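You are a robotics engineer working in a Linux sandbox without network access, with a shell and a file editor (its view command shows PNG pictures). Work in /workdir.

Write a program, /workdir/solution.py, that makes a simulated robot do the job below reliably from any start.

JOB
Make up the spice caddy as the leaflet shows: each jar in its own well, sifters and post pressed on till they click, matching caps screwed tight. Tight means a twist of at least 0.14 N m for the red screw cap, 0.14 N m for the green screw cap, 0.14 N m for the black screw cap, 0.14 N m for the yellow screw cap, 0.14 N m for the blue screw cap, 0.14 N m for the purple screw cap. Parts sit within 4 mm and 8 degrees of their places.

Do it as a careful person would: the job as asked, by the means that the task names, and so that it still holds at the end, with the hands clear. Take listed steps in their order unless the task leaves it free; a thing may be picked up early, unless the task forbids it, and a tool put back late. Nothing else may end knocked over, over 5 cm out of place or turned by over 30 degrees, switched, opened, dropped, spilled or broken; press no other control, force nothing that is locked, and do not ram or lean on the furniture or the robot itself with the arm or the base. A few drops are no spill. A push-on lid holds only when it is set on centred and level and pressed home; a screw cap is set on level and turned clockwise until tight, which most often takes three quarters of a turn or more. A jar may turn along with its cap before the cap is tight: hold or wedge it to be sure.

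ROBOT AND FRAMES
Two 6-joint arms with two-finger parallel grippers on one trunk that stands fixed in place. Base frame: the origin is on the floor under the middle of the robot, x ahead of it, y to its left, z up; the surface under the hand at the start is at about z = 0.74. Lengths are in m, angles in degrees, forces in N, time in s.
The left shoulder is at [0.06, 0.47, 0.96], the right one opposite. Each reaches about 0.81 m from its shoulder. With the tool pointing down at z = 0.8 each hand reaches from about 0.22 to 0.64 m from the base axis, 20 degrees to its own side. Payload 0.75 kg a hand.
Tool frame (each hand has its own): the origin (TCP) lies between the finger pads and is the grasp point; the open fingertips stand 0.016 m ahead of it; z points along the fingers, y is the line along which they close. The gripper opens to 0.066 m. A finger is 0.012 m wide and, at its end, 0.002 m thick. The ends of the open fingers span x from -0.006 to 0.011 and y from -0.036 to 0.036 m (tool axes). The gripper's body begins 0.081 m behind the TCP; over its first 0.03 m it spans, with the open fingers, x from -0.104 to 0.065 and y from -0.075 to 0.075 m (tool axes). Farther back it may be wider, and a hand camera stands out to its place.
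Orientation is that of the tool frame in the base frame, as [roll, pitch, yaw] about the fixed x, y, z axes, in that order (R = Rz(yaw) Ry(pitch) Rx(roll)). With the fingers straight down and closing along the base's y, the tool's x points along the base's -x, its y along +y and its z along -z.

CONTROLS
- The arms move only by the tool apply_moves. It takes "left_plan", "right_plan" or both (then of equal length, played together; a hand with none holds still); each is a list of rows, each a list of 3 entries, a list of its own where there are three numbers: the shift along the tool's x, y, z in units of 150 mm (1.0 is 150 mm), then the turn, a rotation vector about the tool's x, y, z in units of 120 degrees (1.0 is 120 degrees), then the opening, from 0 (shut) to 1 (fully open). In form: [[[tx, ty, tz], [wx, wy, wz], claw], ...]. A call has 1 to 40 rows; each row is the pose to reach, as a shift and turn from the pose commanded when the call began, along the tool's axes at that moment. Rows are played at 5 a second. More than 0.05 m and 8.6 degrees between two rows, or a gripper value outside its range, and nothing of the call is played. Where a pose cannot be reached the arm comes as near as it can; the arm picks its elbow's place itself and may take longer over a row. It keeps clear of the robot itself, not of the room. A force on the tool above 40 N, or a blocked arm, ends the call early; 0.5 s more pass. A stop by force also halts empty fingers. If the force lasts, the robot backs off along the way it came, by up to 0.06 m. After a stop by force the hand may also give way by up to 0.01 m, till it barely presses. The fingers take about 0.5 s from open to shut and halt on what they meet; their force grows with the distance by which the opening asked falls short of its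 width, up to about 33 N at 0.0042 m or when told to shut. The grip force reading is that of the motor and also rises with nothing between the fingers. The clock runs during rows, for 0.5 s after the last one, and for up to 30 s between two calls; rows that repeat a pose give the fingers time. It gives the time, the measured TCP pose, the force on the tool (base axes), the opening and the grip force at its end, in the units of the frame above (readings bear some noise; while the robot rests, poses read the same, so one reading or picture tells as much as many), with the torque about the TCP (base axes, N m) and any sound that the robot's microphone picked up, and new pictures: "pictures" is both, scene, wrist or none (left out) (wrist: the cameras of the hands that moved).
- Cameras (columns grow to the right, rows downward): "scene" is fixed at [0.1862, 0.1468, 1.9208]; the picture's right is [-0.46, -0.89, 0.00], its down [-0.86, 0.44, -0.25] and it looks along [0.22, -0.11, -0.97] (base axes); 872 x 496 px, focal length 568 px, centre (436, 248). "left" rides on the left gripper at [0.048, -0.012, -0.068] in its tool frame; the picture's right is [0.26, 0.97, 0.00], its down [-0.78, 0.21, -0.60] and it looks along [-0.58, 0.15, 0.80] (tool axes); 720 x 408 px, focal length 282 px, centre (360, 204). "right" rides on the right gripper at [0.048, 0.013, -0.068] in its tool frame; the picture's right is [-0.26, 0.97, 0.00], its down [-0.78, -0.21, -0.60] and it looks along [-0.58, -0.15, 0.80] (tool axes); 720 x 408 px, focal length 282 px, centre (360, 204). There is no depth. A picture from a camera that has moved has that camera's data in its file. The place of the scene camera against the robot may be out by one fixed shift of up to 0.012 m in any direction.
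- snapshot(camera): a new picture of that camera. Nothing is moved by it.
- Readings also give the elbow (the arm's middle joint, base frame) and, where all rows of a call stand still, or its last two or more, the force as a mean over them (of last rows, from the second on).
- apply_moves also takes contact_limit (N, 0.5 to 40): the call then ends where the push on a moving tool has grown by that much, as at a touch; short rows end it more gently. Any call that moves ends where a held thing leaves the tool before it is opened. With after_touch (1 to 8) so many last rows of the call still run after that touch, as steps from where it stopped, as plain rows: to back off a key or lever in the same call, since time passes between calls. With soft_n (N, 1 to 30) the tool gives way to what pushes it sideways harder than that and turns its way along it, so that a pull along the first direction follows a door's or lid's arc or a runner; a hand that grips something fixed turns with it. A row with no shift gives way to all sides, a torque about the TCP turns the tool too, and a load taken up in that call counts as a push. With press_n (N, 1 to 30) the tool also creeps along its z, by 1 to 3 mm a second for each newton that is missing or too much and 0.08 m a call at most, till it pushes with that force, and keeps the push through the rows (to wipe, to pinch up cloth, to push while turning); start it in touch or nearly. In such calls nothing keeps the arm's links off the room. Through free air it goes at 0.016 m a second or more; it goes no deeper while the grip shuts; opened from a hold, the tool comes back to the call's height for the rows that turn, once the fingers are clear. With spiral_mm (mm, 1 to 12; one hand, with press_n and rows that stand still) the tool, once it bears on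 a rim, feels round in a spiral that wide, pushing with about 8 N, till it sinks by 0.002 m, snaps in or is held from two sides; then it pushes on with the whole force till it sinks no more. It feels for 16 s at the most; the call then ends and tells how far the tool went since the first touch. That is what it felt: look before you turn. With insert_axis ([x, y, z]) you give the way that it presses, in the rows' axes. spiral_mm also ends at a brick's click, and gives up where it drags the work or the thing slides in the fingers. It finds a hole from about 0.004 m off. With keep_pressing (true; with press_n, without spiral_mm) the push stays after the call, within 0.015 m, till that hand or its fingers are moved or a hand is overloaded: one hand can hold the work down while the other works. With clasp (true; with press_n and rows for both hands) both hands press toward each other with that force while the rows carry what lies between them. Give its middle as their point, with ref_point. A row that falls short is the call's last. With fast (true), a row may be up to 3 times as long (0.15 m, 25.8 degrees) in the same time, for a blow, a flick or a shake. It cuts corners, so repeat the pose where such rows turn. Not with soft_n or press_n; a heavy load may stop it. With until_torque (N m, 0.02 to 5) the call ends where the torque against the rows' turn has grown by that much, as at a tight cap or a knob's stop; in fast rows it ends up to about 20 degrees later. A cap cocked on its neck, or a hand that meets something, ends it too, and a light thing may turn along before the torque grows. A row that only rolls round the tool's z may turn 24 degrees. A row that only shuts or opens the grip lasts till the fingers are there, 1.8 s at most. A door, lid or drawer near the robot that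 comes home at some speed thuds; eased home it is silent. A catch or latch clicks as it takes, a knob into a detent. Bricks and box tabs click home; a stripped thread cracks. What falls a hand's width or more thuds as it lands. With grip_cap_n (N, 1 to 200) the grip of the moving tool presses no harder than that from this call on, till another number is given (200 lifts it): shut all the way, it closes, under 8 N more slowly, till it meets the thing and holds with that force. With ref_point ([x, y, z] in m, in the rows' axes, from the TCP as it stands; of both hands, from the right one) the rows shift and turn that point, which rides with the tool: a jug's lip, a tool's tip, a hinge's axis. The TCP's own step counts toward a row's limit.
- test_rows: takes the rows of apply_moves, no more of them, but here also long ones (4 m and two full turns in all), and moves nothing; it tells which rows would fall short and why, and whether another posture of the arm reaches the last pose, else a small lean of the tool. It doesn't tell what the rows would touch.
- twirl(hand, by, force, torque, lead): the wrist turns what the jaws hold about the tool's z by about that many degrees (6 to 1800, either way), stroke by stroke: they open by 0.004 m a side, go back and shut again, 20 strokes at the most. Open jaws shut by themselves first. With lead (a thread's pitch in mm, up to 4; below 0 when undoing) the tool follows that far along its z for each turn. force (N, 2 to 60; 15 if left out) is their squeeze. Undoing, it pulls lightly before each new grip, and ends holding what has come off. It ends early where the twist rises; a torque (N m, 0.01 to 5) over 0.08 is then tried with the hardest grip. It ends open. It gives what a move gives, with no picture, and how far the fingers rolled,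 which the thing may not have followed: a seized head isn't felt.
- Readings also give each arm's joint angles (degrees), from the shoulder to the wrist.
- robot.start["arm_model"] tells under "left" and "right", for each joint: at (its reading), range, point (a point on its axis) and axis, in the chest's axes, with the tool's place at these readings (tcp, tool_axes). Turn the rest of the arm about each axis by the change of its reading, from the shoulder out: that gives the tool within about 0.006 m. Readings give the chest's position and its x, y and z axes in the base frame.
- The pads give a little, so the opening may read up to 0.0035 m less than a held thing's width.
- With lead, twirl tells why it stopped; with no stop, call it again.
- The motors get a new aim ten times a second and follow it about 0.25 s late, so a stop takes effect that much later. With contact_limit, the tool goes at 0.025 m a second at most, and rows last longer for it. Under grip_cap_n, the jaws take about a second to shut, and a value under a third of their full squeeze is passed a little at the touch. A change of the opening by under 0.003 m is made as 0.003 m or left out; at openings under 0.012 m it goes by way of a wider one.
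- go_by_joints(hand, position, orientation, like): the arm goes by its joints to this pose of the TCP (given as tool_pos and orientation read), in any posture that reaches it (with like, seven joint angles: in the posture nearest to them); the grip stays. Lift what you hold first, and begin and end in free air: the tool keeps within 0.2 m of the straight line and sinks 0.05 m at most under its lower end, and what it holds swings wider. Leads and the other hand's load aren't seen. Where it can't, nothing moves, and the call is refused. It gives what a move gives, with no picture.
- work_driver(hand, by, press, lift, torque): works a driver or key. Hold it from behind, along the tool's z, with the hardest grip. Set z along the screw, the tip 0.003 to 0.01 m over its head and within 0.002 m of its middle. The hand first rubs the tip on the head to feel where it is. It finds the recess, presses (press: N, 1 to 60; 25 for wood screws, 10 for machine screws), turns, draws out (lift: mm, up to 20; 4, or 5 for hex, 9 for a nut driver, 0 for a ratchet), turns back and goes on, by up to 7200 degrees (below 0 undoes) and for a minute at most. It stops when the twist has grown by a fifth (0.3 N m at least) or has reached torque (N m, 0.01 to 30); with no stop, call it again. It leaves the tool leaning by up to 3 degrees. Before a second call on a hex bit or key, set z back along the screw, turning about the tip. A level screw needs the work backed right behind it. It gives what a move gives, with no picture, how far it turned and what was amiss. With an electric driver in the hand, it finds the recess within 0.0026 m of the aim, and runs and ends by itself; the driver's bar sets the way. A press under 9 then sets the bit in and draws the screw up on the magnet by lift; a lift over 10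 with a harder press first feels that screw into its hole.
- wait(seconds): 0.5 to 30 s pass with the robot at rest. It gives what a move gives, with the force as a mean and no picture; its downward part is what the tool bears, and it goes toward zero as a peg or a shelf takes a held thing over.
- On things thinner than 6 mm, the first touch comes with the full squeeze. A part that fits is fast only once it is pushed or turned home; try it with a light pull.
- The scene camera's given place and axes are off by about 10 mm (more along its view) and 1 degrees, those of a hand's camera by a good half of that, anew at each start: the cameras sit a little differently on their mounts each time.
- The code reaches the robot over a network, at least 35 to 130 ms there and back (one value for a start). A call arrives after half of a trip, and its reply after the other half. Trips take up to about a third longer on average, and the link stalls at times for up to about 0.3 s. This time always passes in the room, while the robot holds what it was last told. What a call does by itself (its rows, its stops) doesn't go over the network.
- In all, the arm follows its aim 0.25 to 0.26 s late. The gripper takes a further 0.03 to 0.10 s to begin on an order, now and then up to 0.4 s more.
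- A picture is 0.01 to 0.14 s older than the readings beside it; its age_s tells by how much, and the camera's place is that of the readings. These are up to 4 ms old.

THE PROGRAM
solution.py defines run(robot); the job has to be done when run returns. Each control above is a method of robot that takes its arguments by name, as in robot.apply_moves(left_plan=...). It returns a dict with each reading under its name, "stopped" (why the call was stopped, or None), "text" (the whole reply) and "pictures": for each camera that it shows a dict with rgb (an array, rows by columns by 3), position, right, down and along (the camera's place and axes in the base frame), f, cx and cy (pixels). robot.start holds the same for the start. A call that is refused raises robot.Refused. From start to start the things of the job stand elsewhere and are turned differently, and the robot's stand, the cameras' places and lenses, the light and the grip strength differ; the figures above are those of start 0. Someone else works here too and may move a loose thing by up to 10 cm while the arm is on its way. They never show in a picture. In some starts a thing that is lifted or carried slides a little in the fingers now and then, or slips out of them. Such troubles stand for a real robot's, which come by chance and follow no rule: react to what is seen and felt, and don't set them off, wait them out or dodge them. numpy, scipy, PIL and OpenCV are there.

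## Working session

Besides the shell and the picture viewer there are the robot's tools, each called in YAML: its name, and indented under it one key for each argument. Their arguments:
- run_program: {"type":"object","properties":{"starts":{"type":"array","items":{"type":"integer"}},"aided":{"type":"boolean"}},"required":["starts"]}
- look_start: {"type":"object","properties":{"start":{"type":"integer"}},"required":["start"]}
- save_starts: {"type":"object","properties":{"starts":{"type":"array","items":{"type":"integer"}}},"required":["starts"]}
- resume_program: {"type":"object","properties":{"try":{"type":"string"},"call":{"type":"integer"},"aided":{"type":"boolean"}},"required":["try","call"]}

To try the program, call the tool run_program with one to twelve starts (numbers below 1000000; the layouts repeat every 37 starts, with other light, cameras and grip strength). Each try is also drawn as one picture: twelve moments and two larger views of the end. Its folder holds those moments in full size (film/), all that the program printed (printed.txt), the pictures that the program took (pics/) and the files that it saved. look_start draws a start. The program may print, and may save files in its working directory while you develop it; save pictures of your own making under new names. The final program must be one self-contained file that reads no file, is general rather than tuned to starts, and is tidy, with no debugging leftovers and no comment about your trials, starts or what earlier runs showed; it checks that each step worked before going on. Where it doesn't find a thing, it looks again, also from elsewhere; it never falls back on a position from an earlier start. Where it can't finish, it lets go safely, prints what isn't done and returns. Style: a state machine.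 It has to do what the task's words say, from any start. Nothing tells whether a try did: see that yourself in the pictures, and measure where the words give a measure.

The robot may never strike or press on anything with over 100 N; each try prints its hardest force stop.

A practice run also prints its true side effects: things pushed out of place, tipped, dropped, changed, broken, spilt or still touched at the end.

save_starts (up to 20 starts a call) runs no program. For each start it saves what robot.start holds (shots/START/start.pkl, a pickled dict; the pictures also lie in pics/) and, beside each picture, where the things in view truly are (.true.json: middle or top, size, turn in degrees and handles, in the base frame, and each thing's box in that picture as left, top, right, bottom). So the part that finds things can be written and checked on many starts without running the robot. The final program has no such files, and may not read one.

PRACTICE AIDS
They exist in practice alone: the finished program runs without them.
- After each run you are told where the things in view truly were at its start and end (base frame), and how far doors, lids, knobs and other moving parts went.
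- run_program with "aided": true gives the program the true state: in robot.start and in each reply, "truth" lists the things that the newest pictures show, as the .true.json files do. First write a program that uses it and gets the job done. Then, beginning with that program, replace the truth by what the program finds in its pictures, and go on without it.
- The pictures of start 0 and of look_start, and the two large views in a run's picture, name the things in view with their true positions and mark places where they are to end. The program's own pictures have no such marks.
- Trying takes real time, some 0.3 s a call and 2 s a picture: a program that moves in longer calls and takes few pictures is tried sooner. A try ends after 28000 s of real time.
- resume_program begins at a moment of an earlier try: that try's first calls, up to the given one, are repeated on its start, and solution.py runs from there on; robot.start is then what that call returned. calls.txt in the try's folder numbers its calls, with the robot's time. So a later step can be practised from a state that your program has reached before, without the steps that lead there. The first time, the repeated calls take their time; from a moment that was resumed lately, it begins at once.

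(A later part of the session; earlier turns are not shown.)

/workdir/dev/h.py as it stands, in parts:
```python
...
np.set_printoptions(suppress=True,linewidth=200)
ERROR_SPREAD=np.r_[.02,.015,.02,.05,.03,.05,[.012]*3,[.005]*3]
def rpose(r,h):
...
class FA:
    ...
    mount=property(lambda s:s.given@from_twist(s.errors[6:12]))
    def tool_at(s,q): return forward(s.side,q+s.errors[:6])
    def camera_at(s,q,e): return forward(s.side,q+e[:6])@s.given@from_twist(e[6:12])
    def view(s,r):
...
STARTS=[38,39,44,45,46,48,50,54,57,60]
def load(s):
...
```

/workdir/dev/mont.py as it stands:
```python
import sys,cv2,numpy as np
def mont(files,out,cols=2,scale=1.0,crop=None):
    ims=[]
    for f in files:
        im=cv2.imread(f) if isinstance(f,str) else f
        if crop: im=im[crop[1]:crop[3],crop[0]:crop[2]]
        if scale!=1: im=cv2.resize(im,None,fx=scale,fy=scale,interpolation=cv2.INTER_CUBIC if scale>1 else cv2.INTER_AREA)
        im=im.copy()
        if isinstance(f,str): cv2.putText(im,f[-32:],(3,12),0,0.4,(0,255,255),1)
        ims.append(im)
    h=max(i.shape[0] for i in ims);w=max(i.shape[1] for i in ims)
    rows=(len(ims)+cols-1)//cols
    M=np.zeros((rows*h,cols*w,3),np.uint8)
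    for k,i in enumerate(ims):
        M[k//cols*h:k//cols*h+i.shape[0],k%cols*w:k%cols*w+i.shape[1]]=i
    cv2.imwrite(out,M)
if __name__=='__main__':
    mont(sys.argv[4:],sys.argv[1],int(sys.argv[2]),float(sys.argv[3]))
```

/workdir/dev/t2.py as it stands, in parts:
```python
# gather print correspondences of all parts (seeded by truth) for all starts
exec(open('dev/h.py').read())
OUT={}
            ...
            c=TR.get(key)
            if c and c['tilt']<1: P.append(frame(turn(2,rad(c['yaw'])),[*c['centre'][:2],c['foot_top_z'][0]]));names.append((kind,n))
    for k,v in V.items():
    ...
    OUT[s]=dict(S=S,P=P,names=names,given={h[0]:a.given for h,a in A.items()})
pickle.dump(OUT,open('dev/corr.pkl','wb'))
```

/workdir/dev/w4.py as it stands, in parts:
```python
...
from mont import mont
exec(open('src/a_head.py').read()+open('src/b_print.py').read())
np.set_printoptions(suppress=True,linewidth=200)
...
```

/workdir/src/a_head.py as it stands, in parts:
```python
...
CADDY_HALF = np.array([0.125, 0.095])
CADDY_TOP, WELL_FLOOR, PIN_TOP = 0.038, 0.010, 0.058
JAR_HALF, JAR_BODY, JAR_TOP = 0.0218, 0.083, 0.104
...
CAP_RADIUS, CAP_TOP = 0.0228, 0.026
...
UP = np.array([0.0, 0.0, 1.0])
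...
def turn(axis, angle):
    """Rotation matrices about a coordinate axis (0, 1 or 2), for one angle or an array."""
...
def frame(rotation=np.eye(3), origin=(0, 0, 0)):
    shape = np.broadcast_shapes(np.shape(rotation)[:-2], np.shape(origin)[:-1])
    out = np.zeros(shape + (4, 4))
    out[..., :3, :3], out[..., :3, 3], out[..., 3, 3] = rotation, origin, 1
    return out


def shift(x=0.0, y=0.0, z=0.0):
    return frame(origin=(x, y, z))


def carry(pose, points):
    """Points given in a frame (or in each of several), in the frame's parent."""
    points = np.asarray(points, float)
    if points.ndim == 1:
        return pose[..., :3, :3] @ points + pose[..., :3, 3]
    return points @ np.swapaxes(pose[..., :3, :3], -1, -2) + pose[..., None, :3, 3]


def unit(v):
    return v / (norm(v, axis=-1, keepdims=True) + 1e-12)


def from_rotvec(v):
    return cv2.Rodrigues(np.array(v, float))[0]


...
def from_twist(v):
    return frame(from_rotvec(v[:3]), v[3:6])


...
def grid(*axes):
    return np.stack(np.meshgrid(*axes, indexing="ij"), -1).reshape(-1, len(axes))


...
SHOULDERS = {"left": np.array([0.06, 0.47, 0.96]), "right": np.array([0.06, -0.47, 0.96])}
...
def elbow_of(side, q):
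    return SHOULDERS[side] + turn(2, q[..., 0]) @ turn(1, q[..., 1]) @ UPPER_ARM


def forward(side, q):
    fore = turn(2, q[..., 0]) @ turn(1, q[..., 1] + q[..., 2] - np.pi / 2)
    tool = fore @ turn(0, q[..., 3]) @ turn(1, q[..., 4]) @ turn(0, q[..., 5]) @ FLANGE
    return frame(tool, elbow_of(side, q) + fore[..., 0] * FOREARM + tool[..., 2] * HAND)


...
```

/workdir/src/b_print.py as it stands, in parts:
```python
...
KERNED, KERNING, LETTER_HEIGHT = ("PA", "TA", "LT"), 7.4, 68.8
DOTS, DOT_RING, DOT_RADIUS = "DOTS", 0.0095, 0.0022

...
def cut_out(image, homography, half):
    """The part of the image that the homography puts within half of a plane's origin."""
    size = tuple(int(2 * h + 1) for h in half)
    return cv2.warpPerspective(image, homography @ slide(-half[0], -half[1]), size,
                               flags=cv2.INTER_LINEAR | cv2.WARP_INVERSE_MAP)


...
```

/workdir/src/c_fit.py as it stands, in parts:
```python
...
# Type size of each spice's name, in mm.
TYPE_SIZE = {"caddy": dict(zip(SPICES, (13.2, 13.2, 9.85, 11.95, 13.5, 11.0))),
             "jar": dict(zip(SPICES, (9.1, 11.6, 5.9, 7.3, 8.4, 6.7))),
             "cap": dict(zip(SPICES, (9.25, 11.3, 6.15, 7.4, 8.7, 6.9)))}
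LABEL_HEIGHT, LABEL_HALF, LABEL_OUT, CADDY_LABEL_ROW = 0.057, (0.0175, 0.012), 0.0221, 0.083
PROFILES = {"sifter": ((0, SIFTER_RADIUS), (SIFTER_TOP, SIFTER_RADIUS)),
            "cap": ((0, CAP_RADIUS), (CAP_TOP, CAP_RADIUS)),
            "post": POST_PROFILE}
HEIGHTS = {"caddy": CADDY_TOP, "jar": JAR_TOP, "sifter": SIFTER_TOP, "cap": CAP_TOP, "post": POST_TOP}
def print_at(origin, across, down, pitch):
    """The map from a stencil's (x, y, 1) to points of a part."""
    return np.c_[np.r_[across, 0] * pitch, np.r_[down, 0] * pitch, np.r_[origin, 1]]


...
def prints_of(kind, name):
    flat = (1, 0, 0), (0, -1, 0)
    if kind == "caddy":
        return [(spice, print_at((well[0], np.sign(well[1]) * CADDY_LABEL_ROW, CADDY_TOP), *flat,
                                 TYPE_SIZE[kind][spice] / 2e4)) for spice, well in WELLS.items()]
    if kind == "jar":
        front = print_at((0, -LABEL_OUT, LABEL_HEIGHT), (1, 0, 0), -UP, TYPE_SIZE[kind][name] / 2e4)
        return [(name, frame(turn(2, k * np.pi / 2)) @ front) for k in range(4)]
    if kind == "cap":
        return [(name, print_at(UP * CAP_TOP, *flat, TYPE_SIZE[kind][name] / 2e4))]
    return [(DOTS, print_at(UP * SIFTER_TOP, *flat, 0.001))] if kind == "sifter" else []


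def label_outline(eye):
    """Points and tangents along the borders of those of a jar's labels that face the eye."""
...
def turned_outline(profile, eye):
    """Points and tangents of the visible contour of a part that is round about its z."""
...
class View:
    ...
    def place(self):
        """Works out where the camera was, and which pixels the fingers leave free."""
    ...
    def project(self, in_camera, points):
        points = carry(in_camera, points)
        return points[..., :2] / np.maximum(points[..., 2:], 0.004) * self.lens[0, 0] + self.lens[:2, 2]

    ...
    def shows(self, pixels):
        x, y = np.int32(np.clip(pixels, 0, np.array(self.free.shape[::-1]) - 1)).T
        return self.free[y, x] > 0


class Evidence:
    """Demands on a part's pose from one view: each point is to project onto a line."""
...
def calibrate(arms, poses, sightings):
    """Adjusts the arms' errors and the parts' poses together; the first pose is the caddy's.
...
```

```bash
cd /workdir; cat > dev/t3.py <<'EOF'
exec(open('dev/h.py').read())
from scipy.spatial.transform import Rotation as Ro
D=pickle.load(open('dev/corr.pkl','rb'))
opt=sys.argv[1:]
AS=np.r_[.02,.015,.02,.05,.03,.05,[.012]*3,[.005]*3,[.004 if 'base' in opt else 1e-7]*3,[.01 if 'tilt' in opt else 1e-7]*2,[.02 if 'sag' in opt else 1e-7]*3,[.02 if 'gain' in opt else 1e-7]*6,[.01 if 'f' in opt else 1e-7]]
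GS=np.r_[[.002]*12,[.05]*6,.002, [.05]*6,.002,.002, [.05]*6,.002,.002,[.02 if 'gsag' in opt else 1e-7]*3,[.01 if 'gf' in opt else 1e-7]]
def tw(v): return frame(Ro.from_rotvec(v[:,:3]).as_matrix(),v[:,3:])
class St:
    def __init__(s,d):
        s.d=d;R=[]
        for i,k,q,K,rows,_ in d['S']:
            kind,name=d['names'][i]
            for r in rows[rows[:,6]>.4]:
                w=SPICES.index(name) if name else int(np.argmin([norm(WELLS[n]-r[:3]) for n in SPICES]))
                R.append(np.r_[i,k[1]=='r',('caddy','jar','cap').index(kind),w,q,K[0,0],K[:2,2],r,k[0]])
        s.R=R=np.array(R);s.i,s.a,s.kind,s.w=R[:,:4].T.astype(int)
        s.PS=np.tile([1e-3,1e-3,.006,.0004,.0004,.0003],len(d['P']))
        s.sp=np.r_[AS,AS,s.PS];s.x=np.zeros(len(s.sp))
    def res(s,x,g):
        x=x*s.sp;g=g*GS;R=s.R;n=len(AS);P=np.array(s.d['P'])@tw(x[2*n:].reshape(-1,6));X=R[:,13:16].copy()
        m=s.kind==0;w=s.w[m];cx=.08-.08*(w%3);X[m,0]=cx+(X[m,0]-cx)*(1+g[12+w])+g[w];X[m,1]+=g[6+w];X[m,2]+=g[18]
        m=s.kind==1;w=s.w[m];o=abs(abs(X[m,:2])-LABEL_OUT)<1e-6;X[m,:2]=np.where(o,X[m,:2]+np.sign(X[m,:2])*g[25],X[m,:2]*(1+g[19+w])[:,None]);X[m,2]+=g[26]
        m=s.kind==2;w=s.w[m];X[m,0]*=1+g[27+w];X[m,1]+=g[33];X[m,2]+=g[34]
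        X=np.einsum('nij,nj->ni',P[s.i],np.c_[X,np.ones(len(X))]);out=np.zeros(len(X))
        for a,h in enumerate(SHOULDERS):
            m=s.a==a;e=x[a*n:a*n+n];q=R[m,4:10];M=forward(h,q);rr=lambda p:norm((p-SHOULDERS[h])[:,:2],axis=1);c=rr(M[:,:3,3]-.12*M[:,:3,2])
            lev=np.c_[(c-.4)/.4,(c-rr(elbow_of(h,q))-.3)/.3,(c-rr(M[:,:3,3]-.2*M[:,:3,2]))/.08]
            q=q+e[:6]+(q-[0,0,1.5,0,1.3,0])*e[20:26];q[:,[1,2,4]]+=lev*(e[17:20]+g[35:38])
            B=shift(*SHOULDERS[h])@from_twist(np.r_[e[15:17],0,e[12:15]])@shift(*-SHOULDERS[h])
            C=inv(B@forward(h,q)@s.d['given'][h[0]]@from_twist(e[6:12]));p=np.einsum('nij,nj->ni',C,X[m])
            u=p[:,:2]/p[:,2:3]*R[m,10:11]*(1+e[26]+g[38])+R[m,11:13];out[m]=(u*R[m,16:18]).sum(1)-R[m,18]
        return out/.2
SS={s:St(d) for s,d in D.items()};g=np.zeros(len(GS))
for slack in(100,20,5,2,2,2):
    Hg=np.eye(len(g));bg=-g.copy();keep=[]
    for s in SS.values():
        r=s.res(s.x,g);J=np.array([(s.res(s.x+d,g)-r)/1e-4 for d in np.eye(len(s.x))*1e-4]).T;G=np.array([(s.res(s.x,g+d)-r)/1e-4 for d in np.eye(len(g))*1e-4]).T
        w=1/(1+(r/slack)**2);A=inv(J.T*w@J+np.eye(len(s.x)));b=-J.T*w@r-s.x;C=J.T*w@G
        Hg+=G.T*w@G-C.T@A@C;bg+=-G.T*w@r-C.T@A@b;keep.append((s,A,b,C))
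    dg=np.linalg.solve(Hg,bg);g+=dg
    for s,A,b,C in keep: s.x+=A@(b-C@dg)
r=np.concatenate([s.res(s.x,g) for s in SS.values()])*.2;print(opt,'mad px',np.median(abs(r))*1.48,r.std(),'pose prior rms',np.concatenate([s.x[2*len(AS):].reshape(-1,6) for s in SS.values()]).std(0).round(2))
G=g*GS;print('caddy',(G[:12]*1e3).round(2),G[12:18].round(3),G[18].round(4),'\njar',G[19:25].round(3),G[25:27].round(4),'\ncap',G[27:33].round(3),G[33:35].round(4),G[35:].round(4))
E=np.array([s.x[:2*len(AS)].reshape(2,-1)*AS for s in SS.values()]).reshape(-1,len(AS))*1e3
print('mean',E.mean(0).round(1));print('std',E.std(0).round(1))
EOF
time python3 dev/t3.py; python3 dev/t3.py base; python3 dev/t3.py base tilt gsag gf
```

```text
[] mad px 0.2587452534645726 0.4682669489088761 pose prior rms [0.8  1.   0.9  3.62 4.07 2.16]
caddy [0.08 0.07 0.08 0.05 0.02 0.   0.54 0.51 0.49 0.56 0.52 0.49] [-0.001 -0.006  0.    -0.002 -0.002 -0.008] -0.0012 
jar [-0.015 -0.01   0.004 -0.026 -0.005 -0.03 ] [0.0003 0.0009] 
cap [ 0.    -0.007  0.018  0.03   0.009  0.012] [-0.0002  0.0013] [-0. -0. -0.  0.]
mean [ 1.4  0.  -0.  -4.6 -4.8 -0.4 -1.2  1.   1.  -0.8  0.8 -3.5 -0.   0.   0.   0.   0.  -0.  -0.  -0.   0.  -0.  -0.  -0.   0.  -0.   0. ]
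std [18.3  4.9  7.3 45.9 21.  29.1  7.1  6.2  4.3  3.8  4.2  5.6  0.   0.   0.   0.   0.   0.   0.   0.   0.   0.   0.   0.   0.   0.   0. ]
['base'] mad px 0.17626655643562117 0.28371237723786774 pose prior rms [1.34 0.64 0.53 0.63 0.6  1.53]
caddy [-0.27 -0.22 -0.18 -0.29 -0.24 -0.2  -0.02 -0.03 -0.05  0.02  0.02  0.  ] [-0.002 -0.006 -0.    -0.002 -0.003 -0.009] -0.0013 
jar [-0.017 -0.01   0.004 -0.027 -0.006 -0.027] [0.0003 0.001 ] 
cap [ 0.    -0.007  0.018  0.028  0.009  0.015] [-0.     0.001] [-0. -0. -0.  0.]
mean [ 1.7  1.2 -1.7 -4.6 -4.2 -0.2 -0.8  0.8  0.8 -0.8  0.9 -3.5 -1.2  0.1 -0.2 -0.  -0.  -0.  -0.  -0.   0.  -0.   0.  -0.   0.  -0.   0. ]
std [15.2  5.9  7.1 45.9 22.  29.1  6.8  6.   4.3  3.8  4.1  5.6  4.9  1.5  2.6  0.   0.   0.   0.   0.   0.   0.   0.   0.   0.   0.   0. ]
['base', 'tilt', 'gsag', 'gf'] mad px 0.15747826689004682 0.25311048025376326 pose prior rms [0.12 0.13 0.54 0.44 0.48 0.38]
caddy [-0.24 -0.25 -0.26 -0.25 -0.24 -0.25  0.02  0.   -0.01 -0.01 -0.05 -0.07] [-0.001 -0.005  0.    -0.002 -0.002 -0.008] -0.0014 
jar [-0.017 -0.01   0.006 -0.027 -0.006 -0.026] [0.0003 0.001 ] 
cap [ 0.    -0.007  0.019  0.028  0.009  0.016] [0.     0.0008] [-0.0013  0.0001 -0.0004 -0.0003]
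mean [ 1.6  2.5 -2.5 -4.7 -4.2 -0.2 -1.1  0.8  0.9 -0.8  0.9 -3.5 -1.4  0.2 -0.  -0.3 -0.3 -0.  -0.  -0.  -0.   0.  -0.   0.   0.   0.  -0. ]
std [15.   6.9  7.  45.7 21.7 29.1  6.3  6.   4.4  3.7  4.   5.6  4.4  1.8  1.   2.9  7.   0.   0.   0.   0.   0.   0.   0.   0.   0.   0. ]
real	0m12.718s
user	0m18.982s
sys	0m0.064s
```

```bash
cd /workdir; echo 'if "p" in opt: print(np.c_[E[::2,12:17],E[1::2,12:17]].round(1));print(E[:,:12].round(0))' >> dev/t3.py; python3 dev/t3.py base tilt p;  python3 dev/t3.py base tilt sag gain f | sed -n '1p;5,6p'
```

```text
['base', 'tilt', 'p'] mad px 0.15661622368339437 0.25602606862834465 pose prior rms [0.13 0.14 0.54 0.45 0.49 0.37]
caddy [-0.26 -0.23 -0.21 -0.26 -0.22 -0.2  -0.05 -0.06 -0.07  0.   -0.03 -0.06] [-0.002 -0.006 -0.    -0.003 -0.003 -0.009] -0.0012 
jar [-0.017 -0.01   0.006 -0.027 -0.006 -0.026] [0.0003 0.0011] 
cap [ 0.    -0.007  0.019  0.028  0.009  0.015] [0.    0.001] [-0. -0. -0.  0.]
mean [ 1.6  0.5 -1.4 -4.7 -4.2 -0.2 -0.8  0.8  0.9 -0.8  0.9 -3.5 -1.2  0.2 -0.2 -0.2  0.1 -0.  -0.  -0.   0.  -0.   0.  -0.   0.  -0.   0. ]
std [15.   6.9  7.  45.7 21.7 29.1  6.3  6.   4.4  3.7  4.   5.6  4.4  1.9  1.   3.   7.   0.   0.   0.   0.   0.   0.   0.   0.   0.   0. ]
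[[ -4.9   1.4  -0.   -2.5   8.9  -7.   -0.2  -0.7   0.1   2. ]
 [-11.2  -1.7   0.5  -1.8   5.9   2.7   0.2  -1.9   1.2  -3. ]
 [  4.1   2.9   0.4  -3.4  -1.7  -0.2   1.1   0.   -1.7   0.9]
 [ -2.1   1.1  -1.9  -2.2  -3.8  -1.2   2.5   0.1  -2.6  -4.8]
 [ -7.7  -0.6  -1.3   2.5   7.2  -0.5  -2.4  -0.6   2.   11. ]
 [  3.1  -2.1   0.2   3.4 -15.4   3.5  -0.9  -1.1   1.2  10.6]
 [ -2.8   0.5  -0.3  -0.1   5.2  -2.6   1.1  -0.5  -2.1  -1.3]
 [  0.7  -2.1  -0.2   1.6  -1.2  -5.7   2.7  -1.   -0.8   7.3]
 [  6.   -2.    1.1   8.1  -4.2  -3.1   3.9   1.3  -6.4  -6.8]
 [  2.9  -2.    0.6  -1.6  -5.4   1.8   0.1   1.9   0.5 -10.2]]
[[   7.   -8.   -1.  -20.  -21.  -18.    5.    5.    2.    2.    6.    5.]
 [  -2.    1.   -6.    7.  -29.   13.   -5.   -2.   -1.    1.    2.  -10.]
 [  -9.   -3.   -4.   34.  -52.   45.  -12.   -1.    3.   -2.   -4.   -3.]
 [   3.    9.  -14.  -10.   34.   -3.    1.   -8.   -8.    5.    4.    1.]
 [  20.   -0.    4.  -63.   14.   17.  -10.   -4.   -3.    3.    5.  -11.]
 [   5.   -2.    1.  -16.   -2.  -21.    8.   15.   10.   -2.    0.    0.]
 [  12.    8.  -15.  -35.   11.  -15.   -4.    2.    3.   -7.    4.    3.]
 [  14.    5.   -1.  -46.   -5.   59.   -2.  -12.   -5.    1.   -8.   -6.]
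 [ -12.   -5.   -7.   32.  -30.   22.  -15.    5.    6.   -1.    1.   -7.]
 [ -17.  -13.   -0.   53.   -1.  -31.   -2.   -3.   -3.   -3.   -1.  -12.]
 [ -22.   15.    1.   64.   12.  -20.    0.    5.    3.   -2.   -4.    3.]
 [  -5.   -7.   -8.   14.   30.   16.    8.   -8.   -4.   -2.    1.   -8.]
 [   4.   -2.   -8.  -11.    1.  -51.   -0.    3.   -3.    5.    0.   -3.]
 [  12.    2.   -5.  -35.   -6.  -37.   -1.    4.    3.   -8.    1.    5.]
 [ -13.    1.   -0.   41.    3.  -31.   -6.    5.    2.   -1.    0.  -12.]
 [  26.   -9.    3.  -77.  -34.    2.    4.   -0.    3.   -8.    5.   -5.]
 [ -16.   -1.    7.   48.   23.  -28.   -1.    5.   -0.    4.   -2.   -9.]
 [  37.   10.    0. -110.  -21.   13.    5.    0.    1.    1.    6.   -0.]
 [ -10.    2.    9.   37.    2.   27.    9.    8.    8.   -2.   -6.    1.]
 [  -1.    5.   15.    1.  -11.   37.    0.   -2.    2.   -0.    7.   -1.]]
['base', 'tilt', 'sag', 'gain', 'f'] mad px 0.1316846906199396 0.23813446656910536 pose prior rms [0.1  0.16 0.53 0.47 0.5  0.37]
mean [ 1.6  1.4 -2.2 -4.7 -4.6 -0.3 -1.1  0.7  0.7 -0.8  0.8 -3.5 -1.3  0.1  0.   0.2  0.4 -2.3 -0.2  1.8 -0.4  1.3  0.7 -0.2  1.5 -0.  -0.3]
std [15.5  7.8  6.7 45.7 21.9 29.2  6.4  5.9  4.3  3.7  3.9  5.4  4.1  1.9  1.8  4.1  6.9  4.5  3.5  6.5  1.7  3.   1.7  3.   4.4  0.3  1. ]
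```

```bash
cd /workdir; python3 - <<'EOF'
import re
s=open('src/c_fit.py').read()
s=s.replace("(13.2, 13.2, 9.85, 11.95, 13.5, 11.0)","(13.17, 13.12, 9.85, 11.92, 13.46, 10.9)").replace("(9.1, 11.6, 5.9, 7.3, 8.4, 6.7)","(8.95, 11.48, 5.94, 7.1, 8.35, 6.53)").replace("(9.25, 11.3, 6.15, 7.4, 8.7, 6.9)","(9.25, 11.22, 6.27, 7.61, 8.78, 7.0)")
s=s.replace("0.057, (0.0175, 0.012), 0.0221, 0.083","0.058, (0.0175, 0.012), 0.0224, 0.083").replace("print_at(UP * CAP_TOP,","print_at(UP * (CAP_TOP + 0.001),")
open('src/c_fit.py','w').write(s)
s=open('src/a_head.py').read()
s=s.replace("0.038, 0.010, 0.058","0.0368, 0.010, 0.058")
open('src/a_head.py','w').write(s)
s=open('dev/h.py').read()
s=s.replace("ERROR_SPREAD=np.r_[.02,.015,.02,.05,.03,.05,[.012]*3,[.005]*3]","ERROR_SPREAD=np.r_[.016,.008,.008,.05,.025,.035,[.007]*3,.004,.004,.006,.004,.007,1e-5,.004,.003,.002]")
s=s.replace("def tool_at(s,q): return forward(s.side,q+s.errors[:6])","def tool_at(s,q): return s.camera_at(q,s.errors)@inv(s.mount)")
s=s.replace("return forward(s.side,q+e[:6])@s.given","return shift(*SHOULDERS[s.side])@from_twist(e[12:])@shift(*-SHOULDERS[s.side])@forward(s.side,q+e[:6])@s.given")
s+='''
def cal(s):
    L,A,V,TR=load(s);d=pickle.load(open('/workdir/dev/corr.pkl','rb'))[s];S=[]
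    for i,k,q,K,rows,_ in d['S']:
        e=Evidence(V[k]);e.rows=rows[rows[:,6]>.4];S.append((i,e))
    P=calibrate(list(A.values()),d['P'],S)
    for v in V.values(): v.place()
    return L,A,V,TR,dict(zip(d['names'],P)),dict(zip(d['names'],d['P']))
def crop(v,pose,kind,name,size=300,fit=None,half=None):
    C=inv(v.camera)@pose;c=v.project(C,[UP*HEIGHTS[kind]/2])[0];r=(half or max(HEIGHTS[kind]*.62,.035))*282/carry(C,UP*HEIGHTS[kind]/2)[2];k=size/2/r
    A=np.array([[k,0,size/2-k*c[0]],[0,k,size/2-k*c[1]]]);im=cv2.warpAffine(v.rgb[...,::-1],A,(size,size),flags=cv2.INTER_CUBIC)
    im=np.uint8(np.clip(im*(230/np.percentile(im,99)),0,255));eye=inv(C)[:3,3]
    pts=(label_outline(eye) if kind=='jar' else turned_outline(PROFILES[kind],eye))[0]
    for p in v.project(C,pts)@A[:,:2].T+A[:,2]: cv2.circle(im,(round(p[0]),round(p[1])),1,(0,255,0),-1)
    return im
'''
open('dev/h.py','w').write(s)
EOF
python3 dev/t2.py >/dev/null; python3 dev/t3.py base tilt | head -4
cat > dev/t4.py <<'EOF'
exec(open('dev/h.py').read())
ims=[]
for s in STARTS:
    L,A,V,TR,P,P0=cal(s)
    print(s,[(k[0][:3],((P[k]-P0[k])[:3,3]*1000).round(1).tolist()) for k in P if norm(P[k]-P0[k])>1e-9][:7])
    for k in((3,'l'),(13,'r')):
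        v=V[k];g=grid(np.arange(-.03,.025,.0002),np.arange(-.05,.05,.0004))
        sg=np.sign(g[:,1]);pts=np.c_[abs(g[:,1])-.025,sg*v.width/2,g[:,0]]
        u=v.project(inv(v.arm.mount),pts).reshape(275,250,2);im=cv2.remap(v.rgb[...,::-1],np.float32(u),None,1);im=np.uint8(255*(im/255)**.6)
        im[230,::4]=(0,255,0);im[::4,[62,188]]=(0,255,0);ims.append(im[100:])
mont(ims,'v/a.png',5)
EOF
python3 dev/t4.py
```

```text
['base', 'tilt'] mad px 0.15600258774218162 0.2561722852475112 pose prior rms [0.12 0.13 0.53 0.44 0.5  0.37]
caddy [-0.29 -0.25 -0.23 -0.27 -0.23 -0.22 -0.05 -0.08 -0.09  0.   -0.03 -0.06] [ 0.001 -0.001 -0.    -0.    -0.     0.   ] 0.0001 
jar [ 0.001 -0.001 -0.001  0.003 -0.002  0.001] [0.     0.0003] 
cap [ 0.     0.    -0.002 -0.005  0.002 -0.001] [0.     0.0001] [-0. -0. -0.  0.]
38 [('cad', [5.7, 0.1, 0.0]), ('jar', [4.5, 3.2, 0.3]), ('jar', [4.1, -0.8, 0.9]), ('cap', [6.6, 0.1, 0.3]), ('cap', [6.6, -0.1, 0.8]), ('jar', [7.4, -0.0, 0.5]), ('cap', [7.1, -0.3, 0.1])]
39 [('cad', [5.8, -4.0, 0.0]), ('jar', [7.2, -2.6, 0.0]), ('cap', [1.0, -4.4, 0.1]), ('jar', [7.9, -3.9, 1.8]), ('cap', [-0.5, -6.0, 1.2]), ('cap', [3.5, -2.9, 0.6]), ('cap', [0.9, -3.1, 0.1])]
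44 [('cad', [-1.6, -1.2, -0.0]), ('jar', [-1.2, -1.2, 0.8]), ('cap', [-1.6, -1.4, -0.1]), ('jar', [-4.0, 1.2, 0.8]), ('cap', [-1.4, -1.3, -0.1]), ('jar', [-2.5, -1.1, 1.3]), ('cap', [-1.9, -1.6, 0.4])]
45 [('cad', [1.8, -2.9, 0.0]), ('jar', [3.5, -3.0, 0.9]), ('jar', [2.4, -2.9, 0.5]), ('cap', [1.7, -2.6, 0.1]), ('cap', [-0.1, -2.9, -0.6]), ('jar', [2.2, -2.0, 0.5]), ('cap', [-0.1, -2.8, -0.1])]
46 [('cad', [4.8, 0.5, 0.0]), ('jar', [5.2, 0.9, 0.2]), ('cap', [3.5, 0.5, 0.1]), ('cap', [3.3, 0.2, 0.4]), ('jar', [3.8, -1.2, 1.5]), ('cap', [4.8, 0.7, -1.8]), ('cap', [4.1, 0.1, 0.0])]
48 [('cad', [-4.2, 2.9, 0.0]), ('jar', [-3.3, 3.2, 0.2]), ('cap', [-2.2, 2.2, 0.5]), ('cap', [-2.2, 2.7, 0.5]), ('jar', [-4.1, 1.4, 0.3]), ('cap', [-2.6, 2.6, 0.6]), ('jar', [-4.7, 1.0, -0.5])]
50 [('cad', [2.9, -1.3, -0.0]), ('jar', [3.8, -1.0, 0.3]), ('cap', [2.3, -2.0, 0.2]), ('jar', [1.5, 1.2, 0.6]), ('cap', [2.0, -1.8, 0.1]), ('cap', [1.0, -1.7, 1.7]), ('jar', [3.2, -1.7, 0.1])]
54 [('cad', [2.1, 1.4, 0.0]), ('jar', [-0.3, 1.2, -0.0]), ('jar', [-0.4, 1.1, -0.3]), ('cap', [2.8, 1.9, 0.4]), ('jar', [-0.7, 4.0, 0.6]), ('cap', [4.0, 2.4, 0.3]), ('jar', [1.1, 0.8, 0.9])]
57 [('cad', [-1.9, 1.6, -0.0]), ('jar', [-2.3, 0.7, 0.0]), ('jar', [-3.9, 2.2, 0.4]), ('cap', [-0.5, 0.9, -0.3]), ('jar', [-3.7, 0.8, 1.0]), ('cap', [-0.1, 1.2, 0.1]), ('cap', [0.3, 0.3, -0.7])]
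60 [('cad', [-2.3, 2.5, -0.0]), ('jar', [-3.8, 1.7, -0.1]), ('jar', [-3.4, 1.9, 0.7]), ('jar', [-3.3, 1.0, 1.0]), ('cap', [-1.7, 1.8, -0.5]), ('jar', [-3.7, 2.1, 0.0]), ('cap', [-2.0, 1.7, -0.4])]
```

View /workdir/v/a.png

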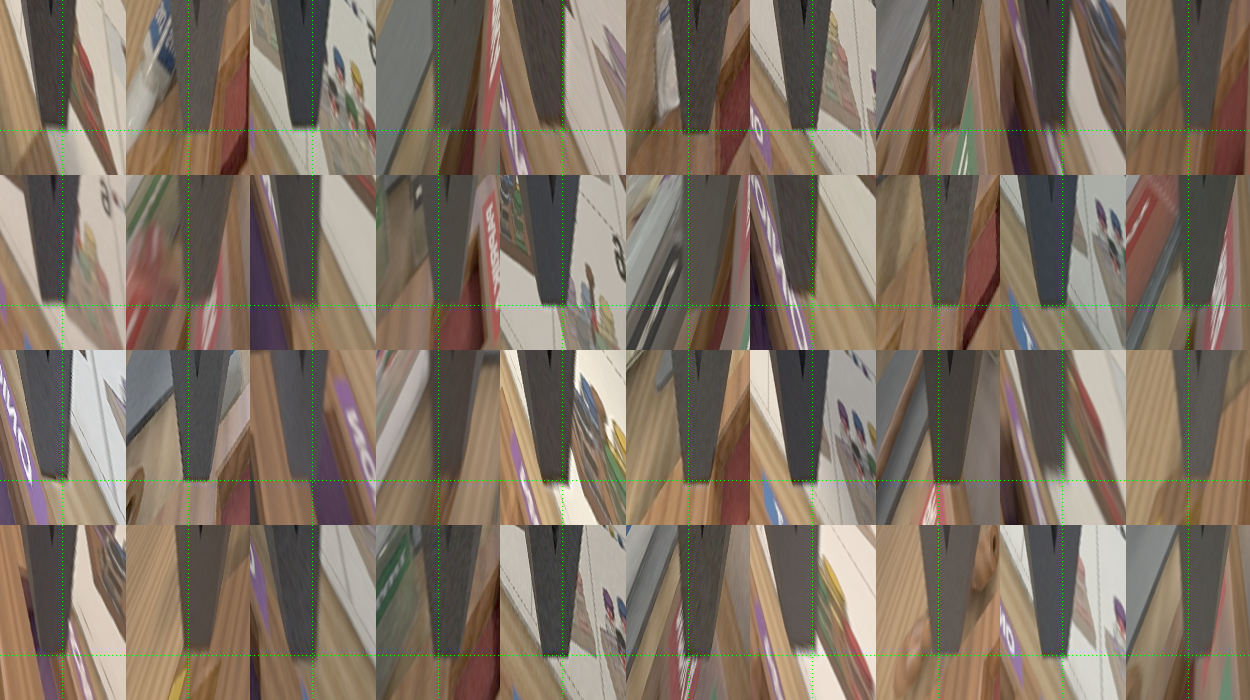

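```bash
cd /workdir; cat > dev/t5.py <<'EOF'
exec(open('dev/h.py').read())
ims={'jar':[],'cap':[],'sifter':[]};dots=[]
for s in STARTS[:6]:
    L,A,V,TR,P,P0=cal(s);off=(P['caddy','']-P0['caddy',''])[:3,3]
    for n,t in TR.items():
        if 'sifter' in n and t['tilt']<1: P['sifter',n]=frame(turn(2,rad(t['yaw'])),np.r_[t['centre'][:2],t['foot_top_z'][0]]+off)
    for kind in ims:
        c=[(norm(v.camera[:3,3]-p[:3,3]),k,n) for k,v in V.items() for (kk,n),p in P.items() if kk==kind and v.shows(v.project(inv(v.camera)@p,grid((-.02,.02),(-.02,.02),(0,HEIGHTS[kind])))).all()]
        for _,k,n in sorted(c)[:4:3]:
            f=Fit([V[k]],kind,n if kind!='sifter' else '',P[kind,n],(6,6),FLAT);ims[kind].append(crop(V[k],f.pose,kind,n,220))
            if kind=='sifter':
                H=V[k].lens@(inv(V[k].camera)@f.pose)[:3]@print_at(UP*SIFTER_TOP,(1,0,0),(0,-1,0),.0002);d=cut_out(V[k].rgb[...,::-1],H,(110,110))
                for x,y in [(0,0)]+list(turn(2,np.arange(8)*np.pi/4)[:,:2,0]*DOT_RING*5e3): cv2.circle(d,(round(110+x),round(110+y)),round(DOT_RADIUS*5e3),(0,255,0),1)
                dots.append(d)
mont(ims['jar'][::2]+ims['cap']+ims['sifter'][::2]+dots[::2],'v/a.png',6)
EOF
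python3 dev/t5.py
```

```text
(no output)
```

View /workdir/v/a.png

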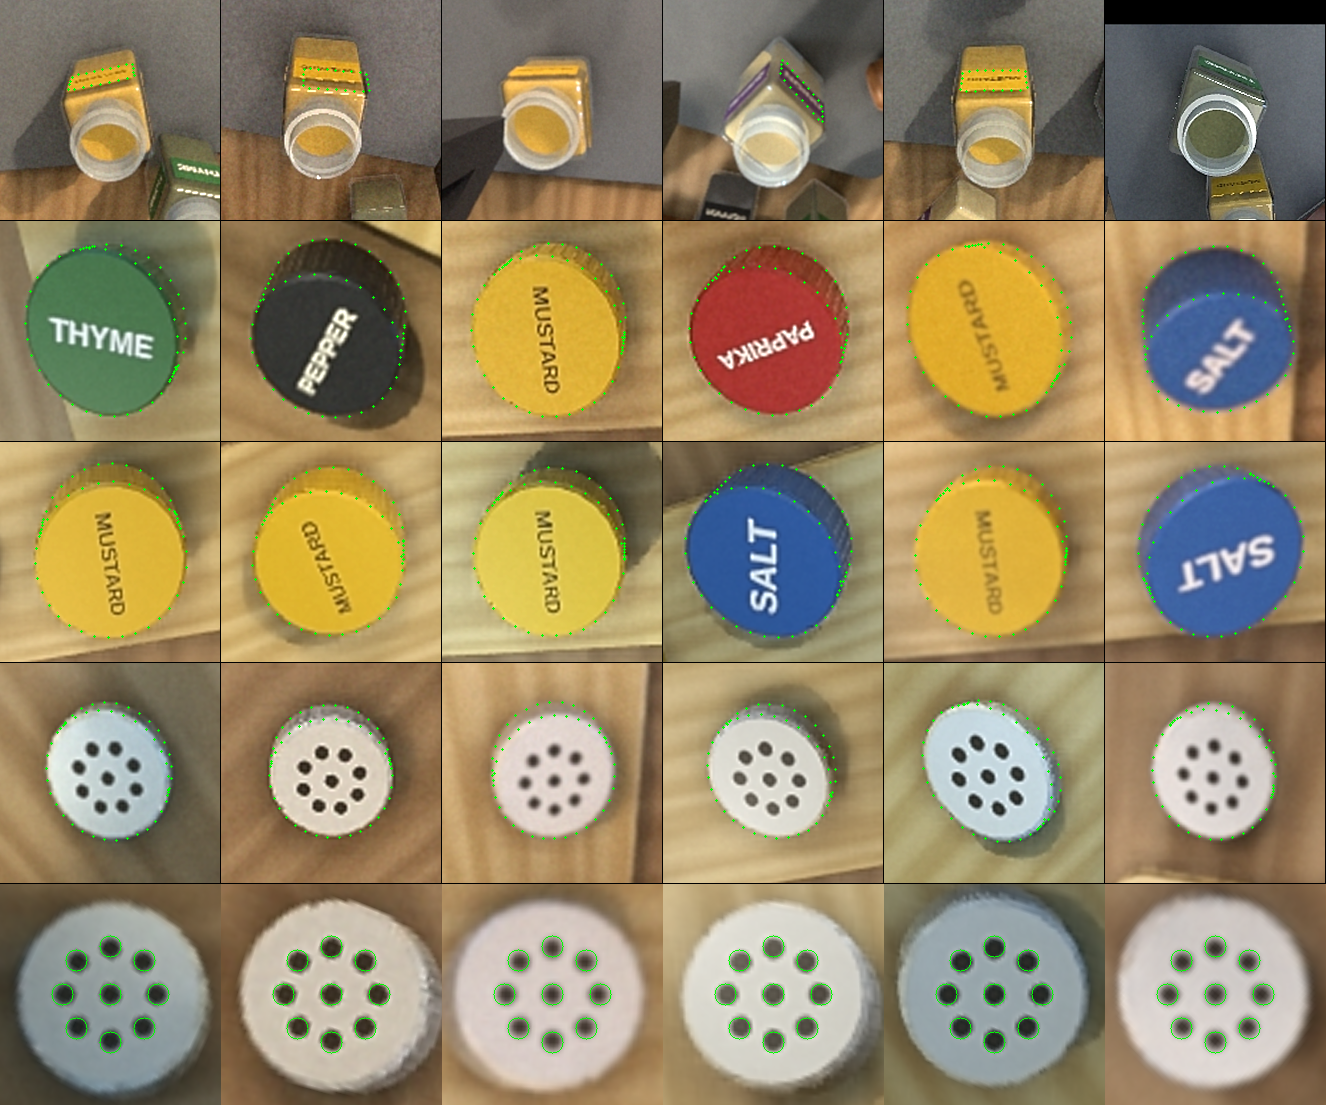

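```bash
cd /workdir; ls runs/009_start6/pics | tr '\n' ' '; cat > dev/t6.py <<'EOF'
exec(open('dev/h.py').read())
ims=[]
for s in STARTS:
    L,A,V,TR,P,P0=cal(s)
    for (kind,n),p in P.items():
        if kind!='jar' or norm(p-P0[kind,n])<1e-9: continue
        f=Fit([v for k,v in V.items() if k[1]=='l'],kind,n,p,(4,2),FLAT);p=f.pose
        c=[(norm(v.camera[:3,3]-p[:3,3]),k) for k,v in V.items() if k[1]=='l' and v.shows(v.project(inv(v.camera)@p,grid((-.02,.02),(-.02,.02),(.09,HEIGHTS[kind])))).all()]
        v=V[min(c)[1]];H=v.lens@(inv(v.camera)@p)[:3]@print_at(UP*JAR_TOP,(1,0,0),(0,-1,0),.0003);d=cut_out(v.rgb[...,::-1],H,(90,90))
        d=np.uint8(np.clip(d*(230/np.percentile(d,99)),0,255))
        for a in np.arange(16)*np.pi/8:
            for r in(.0145,.0165): d[round(90+r/.0003*np.sin(a)),round(90+r/.0003*np.cos(a))]=(0,0,255)
        ims.append(d)
mont(ims[:28],'v/a.png',7)
EOF
python3 dev/t6.py
```

```text
109_left.json 109_left.png 109_scene.json 109_scene.png 110_right.json 110_right.png 110_scene.json 110_scene.png 111_left.json 111_left.png 111_scene.json 111_scene.png 121_left.json 121_left.png 122_left.json 122_left.png 125_left.json 125_left.png 152_left.json 152_left.png 153_left.json 153_left.png 155_left.json 155_left.png 155_scene.json 155_scene.png 163_left.json 163_left.png 165_left.json 165_left.png 167_left.json 167_left.png 195_left.json 195_left.png 196_left.json 196_left.png 199_left.json 199_left.png 199_scene.json 199_scene.png 214_left.json 214_left.png 215_left.json 215_left.png 217_left.json 217_left.png 239_left.json 239_left.png 240_left.json 240_left.png 241_left.json 241_left.png 242_left.json 242_left.png 243_left.json 243_left.png 244_left.json 244_left.png 245_left.json 245_left.png 246_left.json 246_left.png 247_left.json 247_left.png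 248_left.json 248_left.png 250_left.json 250_left.png 251_left.json 251_left.png 251_scene.json 251_scene.png 264_right.json 264_right.png 266_right.json 266_right.png 290_right.json 290_right.png 290_scene.json 290_scene.png 297_left.json 297_left.png 298_left.json 298_left.png 300_left.json 300_left.png 317_left.json 317_left.png 320_left.json 320_left.png 321_left.json 321_left.png 321_scene.json 321_scene.png 
```

View /workdir/v/a.png

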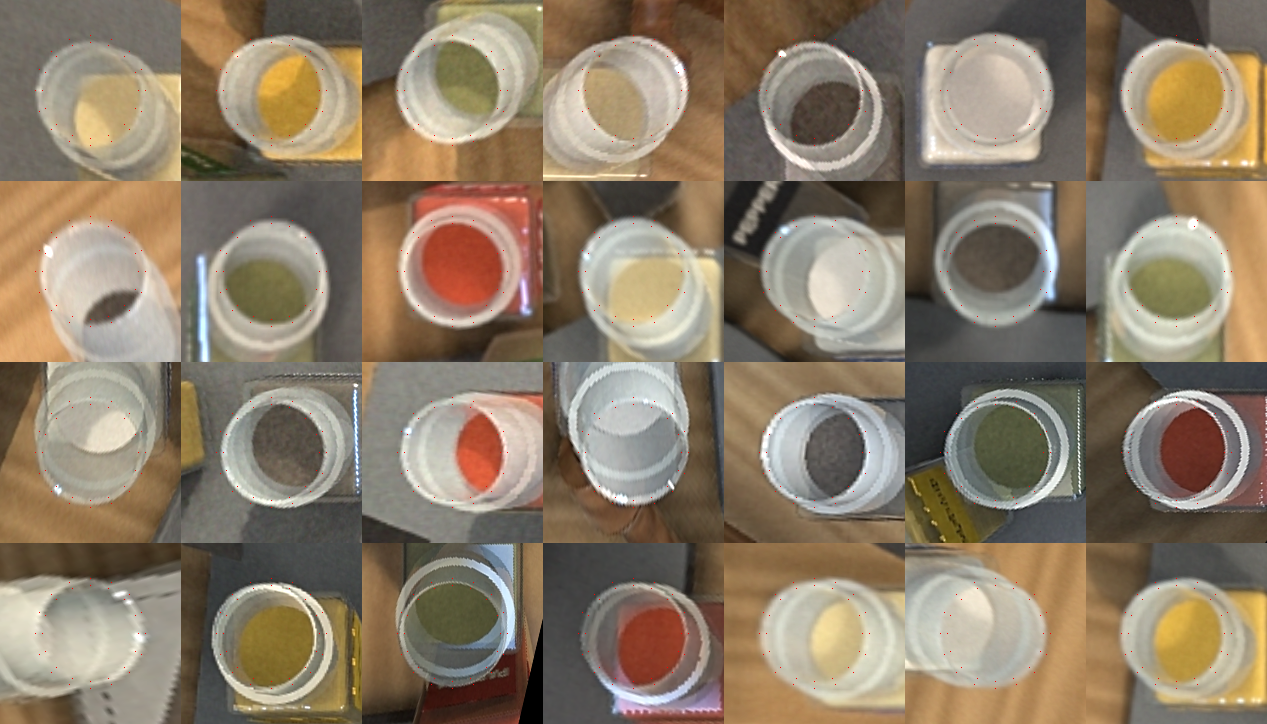

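```bash
cd /workdir; d=runs/009_start6/pics; python3 dev/mont.py v/a.png 2 0.9 $d/125_left.png $d/153_left.png $d/167_left.png $d/217_left.png $d/239_left.png $d/300_left.png
```

```text
(no output)
```

View /workdir/v/a.png

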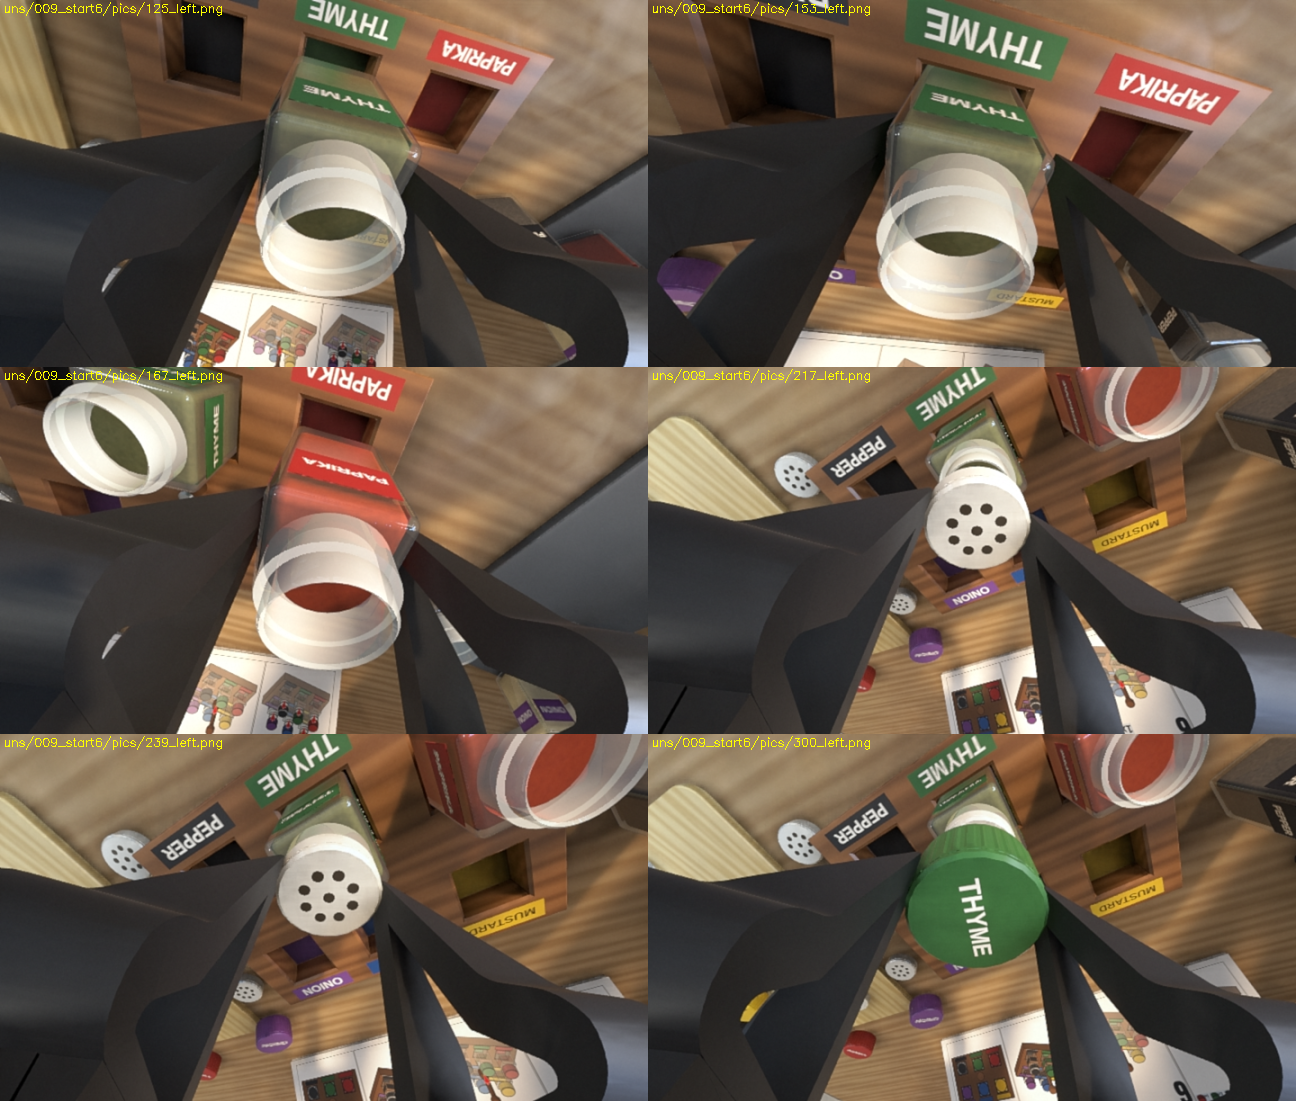

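```bash
cd /workdir; python3 - <<'EOF'
import pickle
L=pickle.load(open('runs/015_start38/log.pkl','rb'))
print({k:v for k,v in L[5].items() if 'allow' in k}); print(L[5]['text'][-400:])
s=open('src/b_print.py').read()
s=s.replace('"DOTS", 0.0095, 0.0022','"DOTS", 0.0094, 0.0019')
open('src/b_print.py','w').write(s)
EOF
cat > dev/t7.py <<'EOF'
exec(open('dev/h.py').read())
ims=[]
for s in map(int,sys.argv[1:]):
    L,A,V,TR,P,P0=cal(s);st=[]
    lay=print_at((.52,.08,TABLE+.01),(0,-1,0),(-1,0,0),.002);half=(330,180)
    g=grid(np.arange(-180,181),np.arange(-330,331))[:,::-1];X=(np.c_[g,np.ones(len(g))]@lay.T)[:,:3]
    for k,v in V.items():
        H=v.lens@inv(v.camera)[:3]@lay;im=np.float32(cut_out(v.rgb,H,half));d=X-v.camera[:3,3]
        m=(cut_out(v.free*255,H,half)>250)&((unit(d)[:,2]<-.5)&(d@v.camera[:3,2]>0)).reshape(361,661);im[~m]=np.nan;st.append(im)
    ims.append(np.uint8(np.nan_to_num(np.nanmedian(st,0)))[...,::-1])
mont(ims,'v/a.png',2)
EOF
python3 dev/t7.py 38 39 44 45 46 48 2>/dev/null
```

```text
{"left joints allow a turn about the tool's z of": [200.0, -150.0]}
 1.6, 1.8]
right_mean force: [3.09, 1.95, 0.45]
right_ft_torque: [-0.03, -0.06, -0.03]
right_width: 0.0659
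right_gripper_force: 0.2
right_joint angles: [27.4, -9.6, 0.0, 106.4, 0.5, 83.4, 7.1]
right_elbow: [0.0677, -0.4659, 1.2659]
left joints allow a turn about the tool's z of: [200.0, -150.0]
chest position: [0.0001, 0.0002, 0.9601]
chest axes: [[1.0, 0.0, 0.0], [0.0, 1.0, 0.0], [0.0, 0.0, 1.0]]
```

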